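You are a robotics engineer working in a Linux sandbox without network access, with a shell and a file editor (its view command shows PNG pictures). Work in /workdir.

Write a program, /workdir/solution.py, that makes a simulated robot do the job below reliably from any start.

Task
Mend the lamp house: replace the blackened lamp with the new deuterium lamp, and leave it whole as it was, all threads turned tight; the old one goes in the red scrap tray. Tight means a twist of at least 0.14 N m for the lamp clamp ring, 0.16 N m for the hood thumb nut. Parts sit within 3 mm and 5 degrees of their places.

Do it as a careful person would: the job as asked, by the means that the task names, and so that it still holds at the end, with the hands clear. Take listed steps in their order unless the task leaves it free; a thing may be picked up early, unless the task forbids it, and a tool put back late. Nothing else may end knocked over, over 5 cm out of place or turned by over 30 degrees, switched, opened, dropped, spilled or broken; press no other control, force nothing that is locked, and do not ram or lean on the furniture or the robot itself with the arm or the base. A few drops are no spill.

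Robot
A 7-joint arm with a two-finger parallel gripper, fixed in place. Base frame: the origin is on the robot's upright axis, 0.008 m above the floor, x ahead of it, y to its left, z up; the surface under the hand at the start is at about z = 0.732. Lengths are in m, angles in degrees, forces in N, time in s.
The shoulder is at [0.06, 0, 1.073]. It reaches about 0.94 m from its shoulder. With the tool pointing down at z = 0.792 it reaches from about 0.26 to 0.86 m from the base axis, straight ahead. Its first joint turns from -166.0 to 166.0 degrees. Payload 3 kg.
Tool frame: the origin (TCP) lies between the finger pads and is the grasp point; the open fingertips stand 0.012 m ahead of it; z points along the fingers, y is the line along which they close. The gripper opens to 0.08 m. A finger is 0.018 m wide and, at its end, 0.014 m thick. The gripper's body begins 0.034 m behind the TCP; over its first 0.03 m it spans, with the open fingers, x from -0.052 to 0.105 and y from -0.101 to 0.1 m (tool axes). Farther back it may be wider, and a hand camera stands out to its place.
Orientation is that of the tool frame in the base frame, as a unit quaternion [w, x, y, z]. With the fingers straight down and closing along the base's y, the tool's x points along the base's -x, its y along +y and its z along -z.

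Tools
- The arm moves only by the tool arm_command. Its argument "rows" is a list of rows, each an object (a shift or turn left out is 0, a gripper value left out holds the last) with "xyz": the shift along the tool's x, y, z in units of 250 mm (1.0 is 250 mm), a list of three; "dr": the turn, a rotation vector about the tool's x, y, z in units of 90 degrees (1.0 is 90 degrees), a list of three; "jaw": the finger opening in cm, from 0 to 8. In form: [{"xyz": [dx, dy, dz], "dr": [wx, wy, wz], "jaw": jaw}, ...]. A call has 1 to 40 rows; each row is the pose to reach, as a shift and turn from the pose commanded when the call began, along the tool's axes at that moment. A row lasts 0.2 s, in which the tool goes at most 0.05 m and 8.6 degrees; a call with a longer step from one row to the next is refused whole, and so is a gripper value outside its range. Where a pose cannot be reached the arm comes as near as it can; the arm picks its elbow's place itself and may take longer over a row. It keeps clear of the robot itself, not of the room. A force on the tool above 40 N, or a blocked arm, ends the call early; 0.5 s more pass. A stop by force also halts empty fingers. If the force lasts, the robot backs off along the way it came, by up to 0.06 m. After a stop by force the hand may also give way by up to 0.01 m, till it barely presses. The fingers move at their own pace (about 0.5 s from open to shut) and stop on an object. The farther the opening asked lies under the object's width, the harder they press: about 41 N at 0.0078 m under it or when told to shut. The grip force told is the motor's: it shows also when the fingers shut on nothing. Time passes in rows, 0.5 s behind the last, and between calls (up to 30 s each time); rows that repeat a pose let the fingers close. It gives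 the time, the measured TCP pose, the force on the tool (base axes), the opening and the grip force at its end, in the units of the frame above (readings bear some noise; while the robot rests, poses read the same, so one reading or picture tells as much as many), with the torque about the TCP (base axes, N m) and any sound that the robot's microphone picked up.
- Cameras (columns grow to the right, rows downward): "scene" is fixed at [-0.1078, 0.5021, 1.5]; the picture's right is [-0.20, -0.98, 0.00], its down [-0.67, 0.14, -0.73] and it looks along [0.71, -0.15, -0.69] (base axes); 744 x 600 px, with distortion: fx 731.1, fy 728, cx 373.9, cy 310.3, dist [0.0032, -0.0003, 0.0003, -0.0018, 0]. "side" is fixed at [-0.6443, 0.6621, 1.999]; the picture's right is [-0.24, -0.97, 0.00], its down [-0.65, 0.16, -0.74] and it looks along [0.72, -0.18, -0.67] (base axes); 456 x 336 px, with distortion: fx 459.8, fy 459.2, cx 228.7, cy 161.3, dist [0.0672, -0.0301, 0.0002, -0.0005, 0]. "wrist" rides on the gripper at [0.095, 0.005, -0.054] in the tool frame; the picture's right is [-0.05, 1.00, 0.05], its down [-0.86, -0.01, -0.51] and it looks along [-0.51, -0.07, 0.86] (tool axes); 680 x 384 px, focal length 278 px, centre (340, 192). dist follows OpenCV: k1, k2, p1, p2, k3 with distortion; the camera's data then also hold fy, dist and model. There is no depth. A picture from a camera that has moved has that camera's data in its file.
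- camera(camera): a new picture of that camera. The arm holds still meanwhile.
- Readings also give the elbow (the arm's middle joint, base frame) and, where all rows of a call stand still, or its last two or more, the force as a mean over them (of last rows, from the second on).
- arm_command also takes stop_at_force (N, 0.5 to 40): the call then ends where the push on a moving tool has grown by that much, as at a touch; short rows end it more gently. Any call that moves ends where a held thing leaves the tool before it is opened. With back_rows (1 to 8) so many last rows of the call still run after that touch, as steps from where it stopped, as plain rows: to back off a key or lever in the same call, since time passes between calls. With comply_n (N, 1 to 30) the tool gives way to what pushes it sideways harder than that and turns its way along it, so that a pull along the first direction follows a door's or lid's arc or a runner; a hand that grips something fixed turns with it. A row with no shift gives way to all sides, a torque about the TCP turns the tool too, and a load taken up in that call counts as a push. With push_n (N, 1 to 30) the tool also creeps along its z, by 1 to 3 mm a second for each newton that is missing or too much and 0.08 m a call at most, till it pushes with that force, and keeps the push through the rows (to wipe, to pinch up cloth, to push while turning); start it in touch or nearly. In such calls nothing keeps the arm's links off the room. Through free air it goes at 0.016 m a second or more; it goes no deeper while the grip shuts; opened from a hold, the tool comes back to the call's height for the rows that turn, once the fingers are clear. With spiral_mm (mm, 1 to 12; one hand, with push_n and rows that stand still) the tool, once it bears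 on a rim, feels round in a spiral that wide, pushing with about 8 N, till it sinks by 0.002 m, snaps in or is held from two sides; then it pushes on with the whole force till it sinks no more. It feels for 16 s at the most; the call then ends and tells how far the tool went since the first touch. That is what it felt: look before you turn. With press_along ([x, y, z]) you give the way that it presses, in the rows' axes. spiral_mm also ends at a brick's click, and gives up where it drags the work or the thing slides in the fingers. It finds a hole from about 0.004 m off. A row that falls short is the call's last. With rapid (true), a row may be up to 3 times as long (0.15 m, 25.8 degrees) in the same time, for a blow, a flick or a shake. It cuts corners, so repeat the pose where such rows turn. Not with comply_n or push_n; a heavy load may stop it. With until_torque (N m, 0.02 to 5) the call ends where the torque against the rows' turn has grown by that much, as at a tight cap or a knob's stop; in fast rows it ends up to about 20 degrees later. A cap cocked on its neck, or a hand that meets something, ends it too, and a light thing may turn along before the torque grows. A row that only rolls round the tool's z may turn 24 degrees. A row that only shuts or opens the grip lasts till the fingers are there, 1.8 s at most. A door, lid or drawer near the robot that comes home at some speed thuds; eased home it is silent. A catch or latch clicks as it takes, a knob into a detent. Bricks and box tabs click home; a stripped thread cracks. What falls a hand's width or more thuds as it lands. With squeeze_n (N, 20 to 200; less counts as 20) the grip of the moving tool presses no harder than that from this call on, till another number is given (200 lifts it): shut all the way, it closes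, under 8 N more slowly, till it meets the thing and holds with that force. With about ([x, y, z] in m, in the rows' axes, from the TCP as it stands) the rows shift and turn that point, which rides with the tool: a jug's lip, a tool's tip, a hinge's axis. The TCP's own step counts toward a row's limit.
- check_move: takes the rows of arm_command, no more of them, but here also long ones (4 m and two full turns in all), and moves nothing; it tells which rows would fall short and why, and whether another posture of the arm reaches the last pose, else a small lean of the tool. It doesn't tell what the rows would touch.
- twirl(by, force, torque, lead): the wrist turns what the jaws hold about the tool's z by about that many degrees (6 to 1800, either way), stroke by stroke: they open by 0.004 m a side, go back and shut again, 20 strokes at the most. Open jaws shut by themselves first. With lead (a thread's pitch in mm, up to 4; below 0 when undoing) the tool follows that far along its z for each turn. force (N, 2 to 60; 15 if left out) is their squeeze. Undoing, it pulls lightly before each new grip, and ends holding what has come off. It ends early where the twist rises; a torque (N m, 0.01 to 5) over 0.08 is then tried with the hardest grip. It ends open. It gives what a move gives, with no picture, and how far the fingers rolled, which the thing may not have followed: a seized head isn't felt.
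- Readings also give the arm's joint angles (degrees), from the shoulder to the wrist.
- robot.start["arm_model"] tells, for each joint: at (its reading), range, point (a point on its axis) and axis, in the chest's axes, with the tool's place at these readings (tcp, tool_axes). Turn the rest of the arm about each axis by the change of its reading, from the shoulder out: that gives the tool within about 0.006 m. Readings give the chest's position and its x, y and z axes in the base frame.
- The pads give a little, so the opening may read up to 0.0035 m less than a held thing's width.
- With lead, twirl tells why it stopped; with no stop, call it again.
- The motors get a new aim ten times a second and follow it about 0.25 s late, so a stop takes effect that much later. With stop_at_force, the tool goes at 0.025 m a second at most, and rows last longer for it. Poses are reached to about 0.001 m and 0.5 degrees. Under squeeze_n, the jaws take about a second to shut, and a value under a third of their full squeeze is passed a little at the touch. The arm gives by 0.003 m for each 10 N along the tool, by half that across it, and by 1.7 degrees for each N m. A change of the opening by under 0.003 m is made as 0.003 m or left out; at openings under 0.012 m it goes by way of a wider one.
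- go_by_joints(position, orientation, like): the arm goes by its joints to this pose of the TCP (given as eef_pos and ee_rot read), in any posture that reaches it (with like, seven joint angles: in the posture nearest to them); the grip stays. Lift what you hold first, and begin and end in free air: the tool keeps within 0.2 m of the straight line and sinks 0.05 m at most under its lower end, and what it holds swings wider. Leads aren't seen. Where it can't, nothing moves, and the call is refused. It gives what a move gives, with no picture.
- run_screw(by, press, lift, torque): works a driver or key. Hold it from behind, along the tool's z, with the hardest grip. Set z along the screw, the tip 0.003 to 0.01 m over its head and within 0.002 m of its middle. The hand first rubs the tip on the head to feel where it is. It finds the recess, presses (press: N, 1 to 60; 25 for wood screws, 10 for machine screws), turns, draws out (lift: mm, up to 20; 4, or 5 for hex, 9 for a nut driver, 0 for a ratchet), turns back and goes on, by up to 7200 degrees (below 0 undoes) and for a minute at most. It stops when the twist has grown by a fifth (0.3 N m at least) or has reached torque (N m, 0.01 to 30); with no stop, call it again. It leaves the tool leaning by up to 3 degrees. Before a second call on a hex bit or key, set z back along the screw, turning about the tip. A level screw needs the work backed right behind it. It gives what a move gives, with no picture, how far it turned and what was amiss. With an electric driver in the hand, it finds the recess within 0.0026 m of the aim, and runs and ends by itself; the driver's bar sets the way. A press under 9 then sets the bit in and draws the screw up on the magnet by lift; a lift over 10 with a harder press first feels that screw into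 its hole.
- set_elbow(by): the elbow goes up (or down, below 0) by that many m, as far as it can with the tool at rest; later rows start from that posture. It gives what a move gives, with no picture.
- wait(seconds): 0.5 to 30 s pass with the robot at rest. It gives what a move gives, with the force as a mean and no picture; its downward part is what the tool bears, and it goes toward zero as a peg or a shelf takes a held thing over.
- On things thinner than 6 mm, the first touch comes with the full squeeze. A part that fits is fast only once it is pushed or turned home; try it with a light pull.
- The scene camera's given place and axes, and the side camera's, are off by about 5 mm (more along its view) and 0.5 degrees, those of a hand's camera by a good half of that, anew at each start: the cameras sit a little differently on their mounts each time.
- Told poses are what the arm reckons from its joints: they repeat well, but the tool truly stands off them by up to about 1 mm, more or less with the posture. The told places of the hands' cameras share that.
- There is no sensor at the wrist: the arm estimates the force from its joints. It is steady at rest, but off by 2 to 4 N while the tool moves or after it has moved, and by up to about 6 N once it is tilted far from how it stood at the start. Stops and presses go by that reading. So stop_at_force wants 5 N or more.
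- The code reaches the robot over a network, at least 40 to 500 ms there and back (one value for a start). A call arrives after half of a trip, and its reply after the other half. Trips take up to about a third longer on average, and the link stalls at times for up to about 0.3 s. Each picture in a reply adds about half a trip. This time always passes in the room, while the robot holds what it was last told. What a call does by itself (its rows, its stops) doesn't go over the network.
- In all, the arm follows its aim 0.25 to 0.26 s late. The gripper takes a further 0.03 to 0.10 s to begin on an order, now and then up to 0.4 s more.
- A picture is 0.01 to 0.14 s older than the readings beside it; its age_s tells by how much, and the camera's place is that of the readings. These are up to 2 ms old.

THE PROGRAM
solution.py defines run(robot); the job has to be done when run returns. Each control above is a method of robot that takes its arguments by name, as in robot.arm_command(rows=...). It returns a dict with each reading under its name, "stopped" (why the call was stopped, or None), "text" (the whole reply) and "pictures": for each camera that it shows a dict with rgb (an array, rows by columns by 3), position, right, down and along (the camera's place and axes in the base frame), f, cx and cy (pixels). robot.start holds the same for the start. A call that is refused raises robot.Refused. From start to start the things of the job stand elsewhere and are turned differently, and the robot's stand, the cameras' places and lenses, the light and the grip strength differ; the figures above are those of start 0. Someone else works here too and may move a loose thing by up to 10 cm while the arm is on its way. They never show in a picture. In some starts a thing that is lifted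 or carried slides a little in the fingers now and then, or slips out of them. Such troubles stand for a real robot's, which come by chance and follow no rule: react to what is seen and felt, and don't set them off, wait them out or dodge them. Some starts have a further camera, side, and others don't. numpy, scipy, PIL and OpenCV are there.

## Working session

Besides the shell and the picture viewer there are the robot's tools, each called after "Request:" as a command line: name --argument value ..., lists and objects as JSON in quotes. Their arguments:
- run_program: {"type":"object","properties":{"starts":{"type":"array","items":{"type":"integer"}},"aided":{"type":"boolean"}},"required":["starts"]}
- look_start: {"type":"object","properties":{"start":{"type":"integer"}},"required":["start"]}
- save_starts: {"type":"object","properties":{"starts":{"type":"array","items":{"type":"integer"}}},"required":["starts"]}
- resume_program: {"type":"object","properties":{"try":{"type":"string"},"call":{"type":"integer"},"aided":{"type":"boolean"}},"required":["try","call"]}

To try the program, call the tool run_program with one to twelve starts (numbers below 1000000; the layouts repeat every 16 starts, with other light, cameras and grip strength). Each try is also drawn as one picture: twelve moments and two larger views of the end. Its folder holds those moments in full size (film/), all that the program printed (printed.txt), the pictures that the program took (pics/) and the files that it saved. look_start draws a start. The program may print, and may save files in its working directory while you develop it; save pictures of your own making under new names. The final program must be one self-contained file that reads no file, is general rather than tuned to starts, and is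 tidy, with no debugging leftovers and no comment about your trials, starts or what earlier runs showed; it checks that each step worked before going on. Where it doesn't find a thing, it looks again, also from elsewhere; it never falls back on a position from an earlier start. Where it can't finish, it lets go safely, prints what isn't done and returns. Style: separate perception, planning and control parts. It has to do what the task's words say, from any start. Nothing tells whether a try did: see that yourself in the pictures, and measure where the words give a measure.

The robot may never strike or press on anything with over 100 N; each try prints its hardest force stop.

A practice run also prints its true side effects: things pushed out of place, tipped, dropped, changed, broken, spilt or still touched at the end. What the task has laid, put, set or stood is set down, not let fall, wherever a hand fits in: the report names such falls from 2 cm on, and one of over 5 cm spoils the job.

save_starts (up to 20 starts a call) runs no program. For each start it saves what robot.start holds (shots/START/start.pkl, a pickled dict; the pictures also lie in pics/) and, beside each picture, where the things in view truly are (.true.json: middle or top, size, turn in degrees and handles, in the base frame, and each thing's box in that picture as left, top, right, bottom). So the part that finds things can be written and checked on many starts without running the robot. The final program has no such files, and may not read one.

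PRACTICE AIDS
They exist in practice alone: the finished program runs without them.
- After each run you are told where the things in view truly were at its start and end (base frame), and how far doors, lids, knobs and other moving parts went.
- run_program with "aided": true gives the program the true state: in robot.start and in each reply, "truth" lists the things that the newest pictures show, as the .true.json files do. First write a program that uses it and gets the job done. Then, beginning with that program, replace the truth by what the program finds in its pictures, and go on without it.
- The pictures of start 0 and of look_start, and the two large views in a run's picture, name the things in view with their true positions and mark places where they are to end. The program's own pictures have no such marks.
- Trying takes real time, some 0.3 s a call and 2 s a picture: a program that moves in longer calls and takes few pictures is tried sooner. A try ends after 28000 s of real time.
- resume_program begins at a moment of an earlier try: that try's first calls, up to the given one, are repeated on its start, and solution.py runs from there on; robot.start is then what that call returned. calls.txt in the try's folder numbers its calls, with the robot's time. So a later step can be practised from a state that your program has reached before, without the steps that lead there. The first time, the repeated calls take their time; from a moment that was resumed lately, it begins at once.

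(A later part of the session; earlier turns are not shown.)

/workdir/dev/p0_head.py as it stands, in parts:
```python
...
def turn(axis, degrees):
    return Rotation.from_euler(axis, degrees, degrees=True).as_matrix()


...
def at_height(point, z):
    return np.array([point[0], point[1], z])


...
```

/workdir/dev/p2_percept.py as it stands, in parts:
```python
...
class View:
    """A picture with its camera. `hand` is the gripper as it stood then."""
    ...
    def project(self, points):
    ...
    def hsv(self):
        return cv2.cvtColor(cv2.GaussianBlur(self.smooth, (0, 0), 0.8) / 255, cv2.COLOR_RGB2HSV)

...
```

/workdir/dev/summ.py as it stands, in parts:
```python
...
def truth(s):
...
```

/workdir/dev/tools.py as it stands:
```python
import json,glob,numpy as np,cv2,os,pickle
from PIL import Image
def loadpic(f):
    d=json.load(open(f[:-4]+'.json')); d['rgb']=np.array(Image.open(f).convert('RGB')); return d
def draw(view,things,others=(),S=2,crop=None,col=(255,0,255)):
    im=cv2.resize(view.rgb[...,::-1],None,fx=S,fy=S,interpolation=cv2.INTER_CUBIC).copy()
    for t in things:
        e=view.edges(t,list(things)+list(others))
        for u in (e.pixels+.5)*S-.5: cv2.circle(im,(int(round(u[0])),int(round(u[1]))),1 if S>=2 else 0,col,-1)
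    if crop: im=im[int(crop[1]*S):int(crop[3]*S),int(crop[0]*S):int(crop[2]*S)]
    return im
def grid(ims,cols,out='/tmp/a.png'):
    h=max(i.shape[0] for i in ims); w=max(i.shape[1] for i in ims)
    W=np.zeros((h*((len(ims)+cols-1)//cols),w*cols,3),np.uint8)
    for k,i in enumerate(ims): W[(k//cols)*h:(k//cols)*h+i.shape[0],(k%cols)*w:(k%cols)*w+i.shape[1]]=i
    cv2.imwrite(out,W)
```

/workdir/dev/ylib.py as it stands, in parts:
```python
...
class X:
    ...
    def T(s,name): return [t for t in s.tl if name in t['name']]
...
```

```bash
cd /workdir && cat dev/dims.py && cat dev/summ.py && cat dev/mont.py && cat solution.py | tail -80
```

```text
import sys; sys.path.insert(0,'/workdir/dev')
from tools import *
exec(open('/workdir/dev/p0_head.py').read()); exec(open('/workdir/dev/p2_percept.py').read())
D=dict(x=561.1,y=398,yaw=-43.5,zt=731.7,bx=84,by=50.5,bz=25.2,px=64,py=33,pz=31,sx=52.5,sr=2.8,sz=115.2,bor=24,boz=35,kr=17.5,kz=47,kb=10.5,
 hx=68,hy=37,hz=84,gx=15,gy=8.7,gz=105,hr=3.7,nr=12,nh=16.6,nb=3,n1=111,n2=110,shr=27.5,shh=70,sht=8,wr=6,wz=40,rr=23,rh=18.3,rb=14.5,rz=41.2,
 lr=9.8,lz=12,fr=17,fz=15,gr=13.5,lh=63,ld=10,lx=363.2,ly=522.8,oz=35.2,m0=0,m1=0,m2=0,m3=0,m4=0,m5=0)
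SIG={k:2. for k in D}; SIG.update(zt=.2,m3=.3,m4=.3,m5=.3,m0=3,m1=3,m2=3,wz=5,bz=.4,gz=.5,nh=.3,shh=.4,rh=.3,rz=.4,lh=.4,oz=.3,pz=.4,sz=.4,hz=.4)
def build(d):
    g={k:v/1000 for k,v in d.items()}; globals().update({'_'+k:v for k,v in g.items()})
    H=lambda x,z:Pose([_x,_y,_zt],turn('z',d['yaw']))@Pose([x,0,z])
    S=lambda *a,**k:Shape(*a,grain=.1,**k)
    base=S([Box(_bx,_by,0,_bz,.4),Box(_px,_py,_bz,_pz),Cylinder(_sr,_pz,_sz,x=_sx),Cylinder(_sr,_pz,_sz,x=-_sx),Cylinder(_bor,_pz,_boz),Cylinder(_kr,_boz,_kz)],[Hole(_kb,[0,0,_kz])])
    hood=S([Box(_hx,_hy,0,_hz),Box(_gx,_gy,_hz,_gz,.5)],[Hole(_hr,[s*_sx,0,_hz]) for s in(-1,1)])
    nut=S([Cylinder(_nr,0,_nh)],[Hole(_nb,[0,0,_nh])],spacing=.002)
    sh=S([Cylinder(_shr,0,_shh)],[Hole(_sht,[0,0,_shh])]+[Hole(_wr,turn('z',a)[:,0]*(_shr-.0003)+UP*_wz,turn('z',a)[:,0]) for a in(0,90,180,270)])
    ring=S([Cylinder(_rr,0,_rh)],[Hole(_rb,[0,0,_rh])])
    lamp=lambda o:S([Cylinder(_lr,0,_lz),Cylinder(_fr,_lz,_fz),Cylinder(_gr,_fz,_lh,dome=_ld,opaque=o)],spacing=.002)
    return {t.name:t for t in [Thing('base',base,H(0,0)),Thing('hood',hood,H(0,_bz)),Thing('n1',nut,H(-_sx,_n1)),Thing('n2',nut,H(_sx,_n2)),Thing('sh',sh,H(0,_pz)),Thing('ring',ring,H(0,_rz)),Thing('old',lamp(True),H(0,_oz)),Thing('new',lamp(False),Pose([_lx,_ly,_zt]))]}
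R='/workdir/runs/'
a=sorted(glob.glob(R+'013_start0/pics/*wrist.png'))
data=[(f,'base hood n1 n2') for f in a[1:6]+[R+'003_start0/pics/005_wrist.png']]+[(f,'new') for f in a[6:12]]
data+=[(R+'005_start0/pics/052_wrist.png','base hood')]+[(R+f'005_start0/pics/{n}_wrist.png','base sh') for n in('070','072')]+[(R+f'006_start0/pics/{n}_wrist.png','base ring old') for n in(113,115,117)]+[(R+'007_start0/pics/151_wrist.png','base old')]+[(R+f'007_start0/pics/{n}_wrist.png','base') for n in(157,167)]
views=[View(loadpic(f)) for f,_ in data]
mnt=lambda d:np.array([d['m0']/1e3,d['m1']/1e3,d['m2']/1e3,d['m3'],d['m4'],d['m5']])
K=list(D); D0=dict(D); sg=np.array([SIG[k] for k in K])
for it,reach in enumerate((8,8,6,6,5,4,3,3,2,2)):
    T=build(D); obs=[]
    for v,(f,names) in list(zip(views,data))[:6 if it<2 else 99]:
        v.mount(mnt(D)); ts=[T[n] for n in names.split()]
        for t in ts:
            e=v.edges(t,ts); 
            if len(e.points)<6: continue
            allp=t.pose.apply(t.shape.edges(t.nominal(v.pose.p))[0]); idx=np.argmin(np.linalg.norm(allp[None]-e.points[:,None],axis=2),1)
            o,s=nearest_edges(v,e,reach); obs.append((v,t.name,t.nominal(v.pose.p),idx,e,o,s*e.weights,len(allp)))
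    J=[]
    for k in K:
        d=dict(D); d[k]+=1e-3; T2=build(d); col=[]
        for v,n,eye,idx,e,o,w,N in obs:
            v.mount(mnt(d)); P=T2[n].shape.edges(eye)[0]
            col.append(np.sum((v.project(T2[n].pose.apply(P[idx]))-e.pixels)*e.normals,1)/1e-3 if len(P)==N else 0*o)
        J.append(np.concatenate(col))
    J=np.array(J).T*sg; o=np.concatenate([x[5] for x in obs]); w=np.concatenate([x[6] for x in obs]); tot=np.array([D[k]-D0[k] for k in K])/sg; c=0*tot
    for tol in (1,.5,.3,.25):
        tr=w/(1+((o-J@c)/(tol*reach))**2)*.3; c=np.linalg.solve(J.T@(J*tr[:,None])+np.eye(len(K)),J.T@(tr*o)-tot)
    for k,x in zip(K,c*sg): D[k]+=x
    print(reach,round(float(np.median(np.abs(o[w>.3]))),3),end='; ')
print({k:round(float(v),2) for k,v in D.items()})
T=build(D)
grid([draw(views[i].mount(mnt(D)),[T[n] for n in data[i][1].split()],crop=(180,60,500,340),S=1.6) for i in (2,7,14,17,18,20)],3)
import json,pickle,numpy as np,os,sys
def truth(s):
    seen={}
    for c in ['scene','side','wrist']:
        try: t=json.load(open(f'/workdir/shots/{s}/pics/000_{c}.true.json'))
        except: continue
        for th in t['things']:
            th.pop('box',None)
            L=seen.setdefault(th['name'],[])
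            if th not in L: L.append(th)
    return seen
if __name__=='__main__':
  for s in sorted(map(int,os.listdir('shots')),key=lambda s:(s%16,s)):
    if len(sys.argv)>1 and s<int(sys.argv[1]): continue
    d=pickle.load(open(f'shots/{s}/start.pkl','rb'))
    T=truth(s)
    l=T.get('new deuterium lamp',[{}])[0]; h=T['lamp hood'][0]; t=[x for x in T['red scrap tray'] if 'top' in x][0]
    print(s%16,s,len(d['pictures']),'lamp',l.get('centre'),l.get('tilt'),l.get('yaw'),'hood',h['centre'],h['yaw'],h['size'][0],'tray',t['top'],t['yaw'])
import sys
from PIL import Image, ImageDraw
# usage: mont.py out cols scale files...
out,cols,scale=sys.argv[1],int(sys.argv[2]),float(sys.argv[3]); fs=sys.argv[4:]
ims=[]
for f in fs:
    crop=None
    if ':' in f: f,c=f.split(':'); crop=tuple(map(int,c.split(',')))
    im=Image.open(f).convert('RGB')
    if crop: im=im.crop(crop)
    im=im.resize((int(im.width*scale),int(im.height*scale)),Image.LANCZOS)
    ImageDraw.Draw(im).text((3,3),'/'.join(f.split('/')[-3:]).replace('pics/',''),fill=(255,255,0))
    ims.append(im)
w=max(i.width for i in ims); h=max(i.height for i in ims)
W=Image.new('RGB',(w*cols,h*((len(ims)+cols-1)//cols)))
for k,i in enumerate(ims): W.paste(i,((k%cols)*w,(k//cols)*h))
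W.save(out)
class X:
    def __init__(s,robot):
        s.r=robot; s.n=0; s.P=np.array(robot.start['eef_pos']); s.Q=q2R(robot.start['ee_rot']); s.take(robot.start,'start')
    def take(s,o,tag=''):
        s.o=o; s.p=np.array(o['eef_pos']); s.R=q2R(o['ee_rot'])
        s.psi=np.degrees(np.arctan2(-s.R[1,0],-s.R[0,0]))
        extra=[l.split('; the commanded')[0][:230] for l in o['text'].split('\n') if l.split(':')[0] not in STD]
        if tag or extra: print(f"[{s.n}] {tag} t={o['clock']} p={f(s.p*1000)} e={f((s.p-s.P)*1000)} a={f(Rot.from_matrix(s.R@s.Q.T).as_rotvec(degrees=True))} psi={s.psi:.1f} F={f(o['wrist_force'])} Mz={o['moment'][2]} gap={o['finger_gap']} g={o['grip_force']}",*extra)
        if o.get('truth'): s.tl=o['truth']
        s.n+=1
        return o
    def T(s,name): return [t for t in s.tl if name in t['name']]
    def send(s,way,tag='',**k):
        rows=[]
        for p,R,j in way:
            r={'xyz':(s.Q.T@(p-s.P)/0.25).tolist(),'dr':None}
            r['dr']=(np.array(R)/90).tolist() if np.ndim(R)==1 else (Rot.from_matrix(s.Q.T@R).as_rotvec(degrees=True)/90).tolist()
            if j is not None: r['jaw']=j*100
            rows.append(r)
        o=s.r.arm_command(rows=rows,**k)
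        p,R,_=way[-1]; w=np.array(rows[-1]['dr'])*90
        if o['stopped'] or 'push_n' in k:
            d=p-s.P; m=np.array(o['eef_pos'])
            if 'spiral_mm' in k: s.P=m
            elif 'push_n' in k: s.P=p+s.Q[:,2]*(s.Q[:,2]@(m-p))
            elif np.linalg.norm(d)>1e-6: s.P=s.P+d*(d@(m-s.P))/(d@d)
            if np.linalg.norm(w)>1e-3:
                a=w/np.linalg.norm(w); s.Q=s.Q@Rot.from_rotvec(a*(a@Rot.from_matrix(s.Q.T@q2R(o['ee_rot'])).as_rotvec())).as_matrix()
        else: s.P=p; s.Q=s.Q@Rot.from_rotvec(w,degrees=True).as_matrix()
        return s.take(o,tag)
    def go(s,p=None,R=None,jaw=None,step=0.04,astep=8,hold=0,tag='',**k):
        p=s.P if p is None else np.array(p,float); R=s.Q if R is None else R
        d=p-s.P; w=Rot.from_matrix(s.Q.T@R).as_rotvec(degrees=True)
        n=int(max(1,np.ceil(np.linalg.norm(d)/step),np.ceil(np.linalg.norm(w)/astep)))
        return s.send([(s.P+d*i/n,w*i/n,jaw) for i in list(range(1,n+1))+[n]*hold],tag,**k)
    def settle(s,p,R,n=2):
        for i in range(n):
            s.go(s.P+(p-s.p),R@s.R.T@s.Q); print('   settle err',f((s.p-p)*1000),f(Rot.from_matrix(s.R@R.T).as_rotvec(degrees=True)))
    def roll(s,a,step=24,pre=None,post=None,tag='roll',**k):
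        n=int(np.ceil(abs(a)/step)); way=[(s.P,[0,0,0],pre)] if pre is not None else []
        way+=[(s.P,[0,0,a*i/n],None) for i in range(1,n+1)]
        if post is not None: way+=[way[-1],(s.P,[0,0,a],post)]
        return s.send(way,tag,**k)
    def jaw(s,j,tag='',**k): return s.send([(s.P,[0,0,0],j)],tag,**k)
    def cam(s,c='wrist'):
        o=s.r.camera(camera=c); s.n+=1
        if o.get('truth'): s.tl=o['truth']
        return o['pictures'][c]
    def show(s,name,c='wrist'):
        s.cam(c)
        for t in s.T(name): print('    ',t['name'],t['centre'],t['yaw'],t['tilt'],t['foot_top_z'])
    def strokes(s,A,n,gap,tag='strokes',**k):
        way=[]
        for i in range(n):
            way+=[(s.P,[0,0,a],j) for a,j in ((0,0),(A/2,None),(A,None),(A,None),(A,gap),(A/2,None),(0,None))]
        return s.send(way,tag,**k)
def run(robot):
    x=X(robot)
    h=x.T('lamp hood')[0]; c=np.array(h['centre']); c[2]=0; yaw=h['yaw']; nuts=[np.array(n['centre']) for n in x.T('nut')]
    L=x.T('new')[0]; l=np.array(L['centre']); zt=L['foot_top_z'][0]; l[2]=0
    k=dict(rapid=True,step=0.05,astep=20,hold=1)
    x.go(c+Z*(zt+0.27),down(yaw+90),**k); x.cam()
    for a in (0,90,180,270): x.go(c+Z*(zt+0.19),down(yaw+a),**k); x.cam()
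    print([t for t in x.tl if t['name']=='leaflet'])
    x.go(l+Z*(zt+0.19),down(yaw+180),**k)
    for a in (200,110,20):
        x.go(l+Z*(zt+0.11),down(yaw+a),**k); x.cam(); x.go(l+Z*(zt+0.06),**k); x.cam(); x.go(l+Z*(zt+0.11),**k)
    x.go(l+Z*(zt+0.19),**k)
    n=nuts[0]; x.go(n+Z*0.06,down(yaw+180),jaw=0.04,**k); x.go(n+Z*0.012); x.go(n-Z*0.005,step=0.002,stop_at_force=5,tag='touch'); x.go(x.P+Z*0.003)
    for i in range(6):
        o=x.roll(216,step=8,pre=0,until_torque=0.3,tag='r')
        if o['stopped']: break
        x.roll(-216,pre=0.034,tag='')
    x.show('nut')
    for i in range(16):
        o=x.send([(x.P,[0,0,3],None)]); print('   step',round(x.psi,1),o['moment'][2],o['finger_gap'],o['grip_force'],end=';')
        if i%8==7: x.show('nut')
    x.jaw(0.034); x.show('nut')
    x.take(robot.twirl(by=90,torque=0.3,lead=1.0),'twirl'); x.show('nut'); x.P=x.p; x.Q=x.R
    x.go(x.P+Z*0.15)
```

View /workdir/start0/pics/000_scene.png

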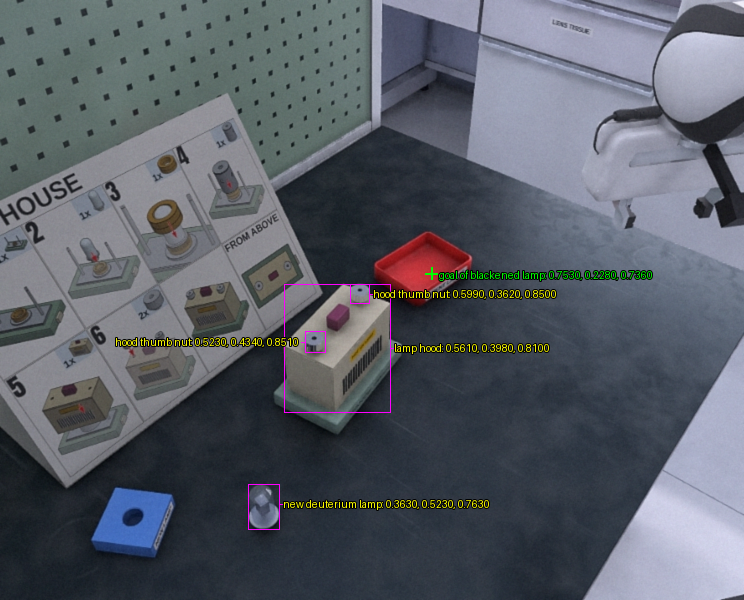

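```bash
cd /workdir && python3 dev/mont.py /tmp/a.png 4 0.62 $(for i in 0 1 2 3 4 5 6 7 8 9 10 11 12 13 14 15; do echo shots/$i/pics/000_scene.png; done) && python3 dev/summ.py | awk '$2<16'
```

```text
0 0 3 lamp [0.363, 0.523, 0.763] 0 -155.0 hood [0.561, 0.398, 0.81] -44.0 0.136 tray [0.753, 0.228, 0.736] -58.0
1 1 3 lamp [0.365, 0.611, 0.772] 0 130.0 hood [0.573, 0.519, 0.818] -52.0 0.137 tray [0.777, 0.349, 0.744] -54.0
2 2 3 lamp [0.39, 0.463, 0.748] 95 123.0 hood [0.607, 0.44, 0.812] -39.0 0.139 tray [0.838, 0.281, 0.736] -49.0
3 3 3 lamp [0.073, 0.542, 0.761] 0 99.0 hood [0.102, 0.62, 0.806] -7.0 0.132 tray [0.401, 0.652, 0.735] 14.0
4 4 3 lamp [0.322, 0.537, 0.765] 0 -101.0 hood [0.393, 0.609, 0.811] -30.0 0.135 tray [0.645, 0.458, 0.738] -40.0
5 5 3 lamp [0.533, 0.424, 0.778] 0 -82.0 hood [0.628, 0.098, 0.824] -74.0 0.137 tray [0.744, -0.222, 0.75] -92.0
6 6 3 lamp [0.433, 0.47, 0.771] 0 1.0 hood [0.604, 0.336, 0.816] -36.0 0.134 tray [0.805, 0.166, 0.743] -63.0
7 7 3 lamp [0.456, 0.808, 0.775] 0 72.0 hood [0.495, 0.569, 0.82] -39.0 0.133 tray [0.748, 0.395, 0.748] -31.0
8 8 3 lamp [0.254, 0.662, 0.775] 0 -86.0 hood [0.429, 0.581, 0.822] -53.0 0.139 tray [0.69, 0.466, 0.746] -27.0
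9 9 3 lamp [0.224, 0.829, 0.782] 0 177.0 hood [0.385, 0.557, 0.829] -13.0 0.14 tray [0.67, 0.466, 0.753] -18.0
10 10 3 lamp [0.306, 0.635, 0.766] 0 18.0 hood [0.523, 0.505, 0.811] -65.0 0.134 tray [0.749, 0.276, 0.739] -43.0
11 11 3 lamp [0.167, 0.722, 0.767] 0 177.0 hood [0.354, 0.66, 0.813] -52.0 0.136 tray [0.622, 0.569, 0.739] -36.0
12 12 3 lamp [0.181, 0.715, 0.775] 0 -85.0 hood [0.421, 0.588, 0.822] -38.0 0.137 tray [0.646, 0.421, 0.747] -53.0
13 13 3 lamp [0.449, 0.613, 0.762] 0 -117.0 hood [0.556, 0.482, 0.808] -33.0 0.136 tray [0.789, 0.284, 0.734] -51.0
14 14 3 lamp [0.498, 0.585, 0.761] 0 -76.0 hood [0.571, 0.355, 0.806] -40.0 0.132 tray [0.741, 0.187, 0.735] -41.0
15 15 3 lamp [0.262, 0.775, 0.769] 0 -75.0 hood [0.408, 0.655, 0.814] -37.0 0.131 tray [0.672, 0.567, 0.743] -50.0
```

View /tmp/a.png

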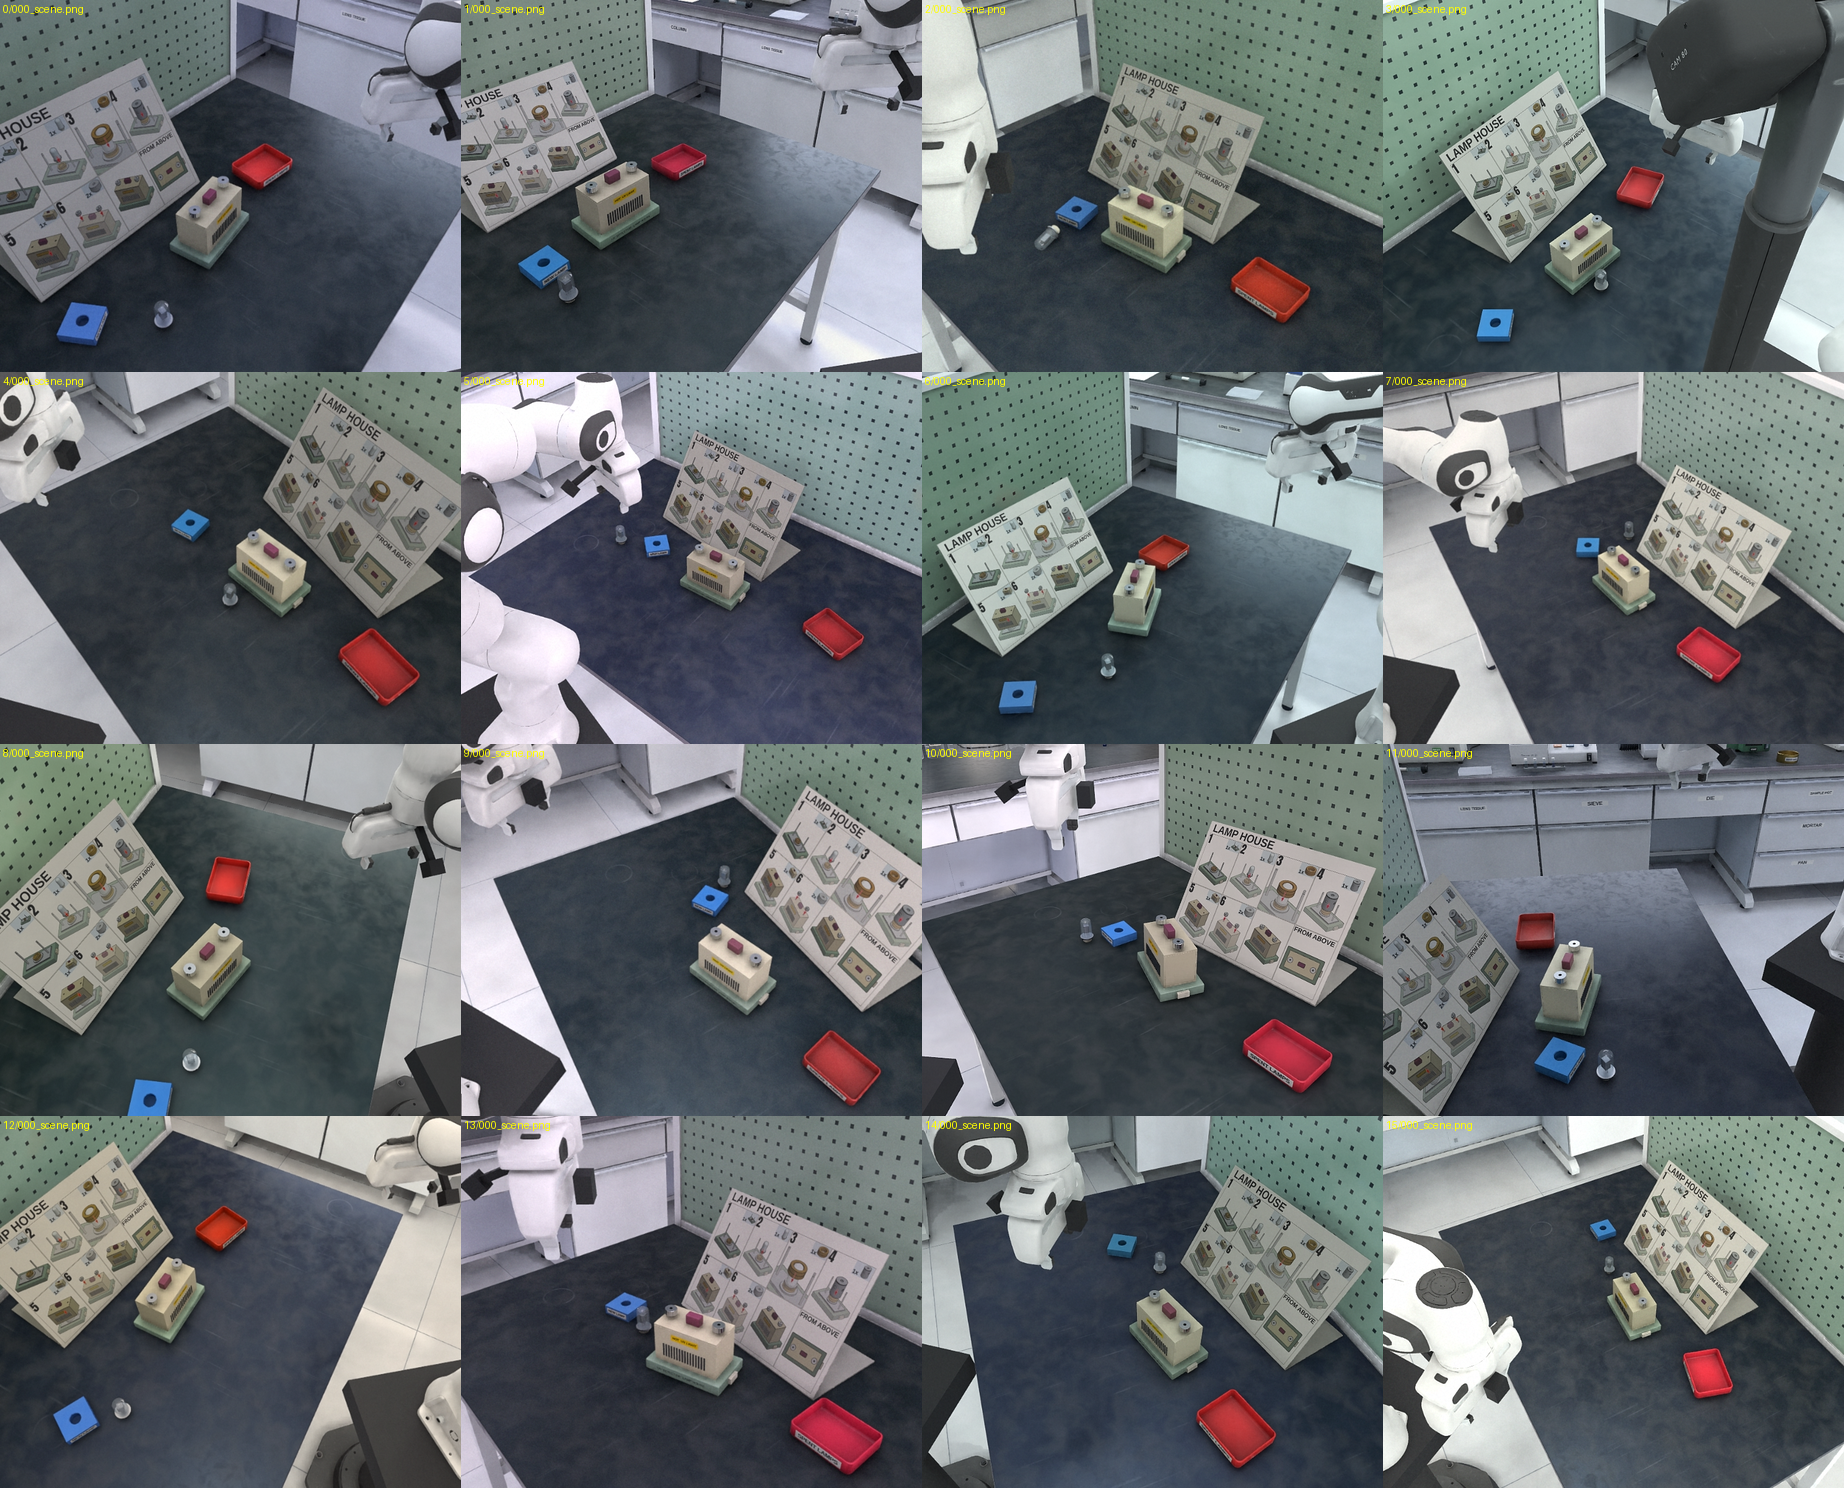

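```bash
cd /workdir && cat > /tmp/col.py <<'E'
import sys; sys.path.insert(0,'/workdir/dev')
from tools import *; from summ import truth
exec(open('/workdir/dev/p0_head.py').read()); exec(open('/workdir/dev/p2_percept.py').read())
for s in sorted(map(int,os.listdir('shots'))):
    d=pickle.load(open(f'shots/{s}/start.pkl','rb')); v=View(d['pictures']['scene']); T=truth(s)
    h=T['lamp hood'][0]; c=np.array(h['centre']); top=h['foot_top_z'][1]; zt=h['foot_top_z'][0]-.025
    t=[x for x in T['red scrap tray'] if 'top' in x][0]
    def hs(p): 
        u=np.round(v.project(np.array(p))).astype(int); u=np.clip(u,0,v.size-1); a=v.hsv[u[1],u[0]]; return f'{a[0]:3.0f} {a[1]:.2f} {a[2]:.2f}'
    ho=T.get('lamp holder',[{}])[0]; hp=np.array(ho.get('top',ho.get('centre',[0,0,0])))+[.022,0,0]; hp[2]=zt+.023
    u=turn('z',h['yaw'])
    print(s,'handle',hs([c[0],c[1],top-.004]),'| hood',hs(at_height(c+u[:,0]*.03+u[:,1]*-.025,top-.02)),'| tray',hs(t['top']),'| holder',hs(hp),'| table',hs(at_height(c-u[:,1]*.2,zt)),t['size'],ho.get('size'))
print(T['leaflet'],T['lamp holder'],T['red scrap tray'],list(T))
E
python3 /tmp/col.py
```

```text
0 handle 326 0.43 0.37 | hood  35 0.08 0.70 | tray 357 0.74 0.74 | holder 236 0.13 0.28 | table 214 0.30 0.25 [0.12, 0.09] None
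1 handle 336 0.43 0.30 | hood  42 0.10 0.61 | tray 349 0.71 0.69 | holder 234 0.12 0.30 | table 209 0.26 0.24 [0.111, 0.084] None
2 handle 349 0.38 0.47 | hood  59 0.15 0.83 | tray   7 0.76 0.70 | holder 159 0.05 0.83 | table 208 0.30 0.25 [0.116, 0.084] None
3 handle 336 0.35 0.49 | hood  75 0.11 0.76 | tray 359 0.65 0.80 | holder 172 0.06 0.76 | table 203 0.30 0.30 [0.117, 0.09] None
4 handle 333 0.47 0.53 | hood  42 0.16 0.81 | tray 360 0.72 0.71 | holder 208 0.69 0.73 | table 206 0.19 0.26 [0.119, 0.085] [0.067, 0.067, 0.023]
5 handle  25 0.10 0.64 | hood  29 0.14 0.57 | tray 357 0.71 0.70 | holder 217 0.58 0.53 | table 236 0.23 0.32 [0.115, 0.086] [0.068, 0.068, 0.023]
6 handle 333 0.36 0.51 | hood  83 0.10 0.81 | tray   6 0.70 0.73 | holder 194 0.09 0.59 | table 202 0.27 0.30 [0.115, 0.089] None
7 handle  45 0.18 0.78 | hood  45 0.36 0.62 | tray 354 0.73 0.77 | holder 209 0.76 0.37 | table 219 0.21 0.29 [0.118, 0.085] [0.066, 0.066, 0.023]
8 handle 342 0.42 0.51 | hood  47 0.18 0.73 | tray   3 0.75 0.83 | holder 210 0.02 0.23 | table 190 0.20 0.29 [0.117, 0.085] None
9 handle 339 0.40 0.57 | hood  33 0.14 0.89 | tray 358 0.64 0.73 | holder 295 0.03 0.67 | table 209 0.24 0.32 [0.114, 0.083] None
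10 handle 335 0.37 0.49 | hood  35 0.14 0.69 | tray 352 0.74 0.78 | holder 215 0.65 0.86 | table 203 0.16 0.25 [0.118, 0.087] [0.067, 0.067, 0.023]
11 handle 332 0.26 0.56 | hood  64 0.07 0.76 | tray 360 0.60 0.54 | holder 226 0.07 0.56 | table 223 0.29 0.23 [0.118, 0.086] None
12 handle   4 0.31 0.57 | hood  41 0.23 0.74 | tray   9 0.83 0.78 | holder  38 0.09 0.72 | table 220 0.22 0.32 [0.111, 0.084] None
13 handle 333 0.50 0.57 | hood  27 0.15 0.82 | tray 349 0.77 0.78 | holder 262 0.08 0.85 | table 225 0.22 0.23 [0.115, 0.087] None
14 handle 343 0.38 0.44 | hood  64 0.12 0.70 | tray 359 0.70 0.75 | holder 205 0.10 0.20 | table 218 0.33 0.28 [0.114, 0.088] None
15 handle 351 0.40 0.43 | hood  54 0.18 0.82 | tray 356 0.76 0.92 | holder 100 0.02 0.95 | table 212 0.25 0.28 [0.115, 0.088] None
16 handle 326 0.36 0.44 | hood  59 0.10 0.70 | tray  11 0.70 0.74 | holder 212 0.63 0.66 | table 210 0.30 0.24 [0.12, 0.09] [0.068, 0.068, 0.023]
17 handle 332 0.44 0.44 | hood  31 0.12 0.78 | tray   0 0.73 0.90 | holder 245 0.06 0.94 | table 217 0.30 0.31 [0.111, 0.084] None
18 handle 333 0.37 0.53 | hood  46 0.06 0.81 | tray 359 0.64 0.82 | holder 215 0.70 0.88 | table 217 0.32 0.37 [0.116, 0.084] [0.07, 0.07, 0.024]
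19 handle 335 0.37 0.46 | hood  83 0.16 0.75 | tray 359 0.63 0.69 | holder 162 0.10 0.22 | table 195 0.30 0.24 [0.117, 0.09] None
20 handle 359 0.35 0.43 | hood  80 0.18 0.93 | tray   2 0.66 0.68 | holder 167 0.11 0.21 | table 184 0.31 0.22 [0.119, 0.085] None
21 handle 339 0.41 0.29 | hood  41 0.11 0.78 | tray   7 0.57 0.75 | holder 204 0.06 0.37 | table 230 0.30 0.30 [0.115, 0.086] None
22 handle 336 0.48 0.50 | hood  36 0.11 0.72 | tray 358 0.70 0.80 | holder 249 0.09 0.91 | table 217 0.25 0.35 [0.115, 0.089] None
23 handle 331 0.41 0.52 | hood  37 0.10 0.82 | tray   4 0.68 0.75 | holder 238 0.09 0.30 | table 218 0.33 0.32 [0.118, 0.085] None
24 handle 354 0.12 0.54 | hood  91 0.14 0.77 | tray 353 0.57 0.75 | holder 159 0.11 0.67 | table 189 0.23 0.29 [0.117, 0.085] None
25 handle 342 0.40 0.43 | hood  40 0.20 0.64 | tray 355 0.70 0.77 | holder 324 0.01 0.18 | table 226 0.26 0.25 [0.114, 0.083] None
26 handle  31 0.20 0.63 | hood  38 0.19 0.75 | tray   7 0.83 0.85 | holder 220 0.70 0.31 | table 236 0.17 0.21 [0.118, 0.087] [0.067, 0.067, 0.023]
27 handle 346 0.40 0.43 | hood  52 0.13 0.73 | tray   8 0.70 0.79 | holder 208 0.57 0.64 | table 206 0.20 0.24 [0.118, 0.086] [0.068, 0.068, 0.023]
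28 handle 336 0.42 0.49 | hood  47 0.15 0.76 | tray 360 0.72 0.65 | holder 239 0.01 0.81 | table 197 0.19 0.19 [0.111, 0.084] None
29 handle 334 0.43 0.47 | hood  24 0.12 0.72 | tray   1 0.71 0.75 | holder 295 0.03 1.00 | table 231 0.26 0.30 [0.115, 0.087] None
30 handle 316 0.39 0.37 | hood  26 0.04 0.68 | tray 356 0.71 0.76 | holder 225 0.11 0.64 | table 206 0.31 0.21 [0.114, 0.088] None
31 handle 359 0.07 0.59 | hood  47 0.06 0.65 | tray   7 0.78 0.66 | holder 221 0.12 0.77 | table 220 0.31 0.32 [0.115, 0.088] None
34 handle 336 0.30 0.34 | hood  85 0.08 0.73 | tray   5 0.72 0.73 | holder 202 0.10 0.81 | table 218 0.30 0.31 [0.116, 0.084] None
50 handle 325 0.36 0.52 | hood  28 0.10 0.91 | tray 350 0.74 0.78 | holder 239 0.07 1.00 | table 206 0.26 0.25 [0.116, 0.084] None
1002 handle 341 0.41 0.37 | hood  29 0.18 0.62 | tray 355 0.70 0.74 | holder 216 0.66 0.55 | table 210 0.23 0.16 [0.118, 0.087] [0.067, 0.067, 0.023]
5007 handle 328 0.35 0.51 | hood 350 0.03 0.77 | tray 351 0.66 0.84 | holder 156 0.00 1.00 | table 225 0.34 0.32 [0.115, 0.088] NoneTraceback (most recent call last):
  File "/tmp/col.py", line 13, in <module>
    print(T['leaflet'],T['lamp holder'],T['red scrap tray'],list(T))
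          ~^^^^^^^^^^^
KeyError: 'leaflet'
```

```bash
cd /workdir && python3 dev/mont.py /tmp/a.png 3 0.9 $(ls runs/013_start6/pics/*wrist.png | sed -n '2,4p;7,8p') runs/007_start0/pics/157_wrist.png runs/006_start0/pics/113_wrist.png runs/005_start0/pics/070_wrist.png shots/3/pics/000_side.png; ls runs/0{05,06,07,09,12}_start0/pics/*.png | sed 's/runs.//;s/_start0.pics//;s/.png//' | tr '\n' ' '
```

```text
005/000_scene 005/000_side 005/000_wrist 005/015_wrist 005/041_wrist 005/052_wrist 005/056_wrist 005/058_wrist 005/061_wrist 005/062_scene 005/070_wrist 005/072_wrist 005/073_scene 006/101_wrist 006/105_wrist 006/113_wrist 006/115_wrist 006/117_wrist 007/124_wrist 007/127_wrist 007/129_wrist 007/138_wrist 007/140_wrist 007/147_wrist 007/151_wrist 007/154_wrist 007/157_wrist 007/164_wrist 007/167_wrist 009/173_wrist 009/174_scene 009/195_wrist 009/199_wrist 009/203_wrist 009/205_wrist 009/209_wrist 009/217_wrist 009/219_wrist 012/316_wrist 012/319_wrist 012/324_wrist 012/329_wrist 012/332_wrist 012/336_wrist 012/340_wrist 012/345_wrist 012/350_wrist 012/356_wrist 012/359_wrist 012/363_wrist 012/367_wrist 012/372_wrist 
```

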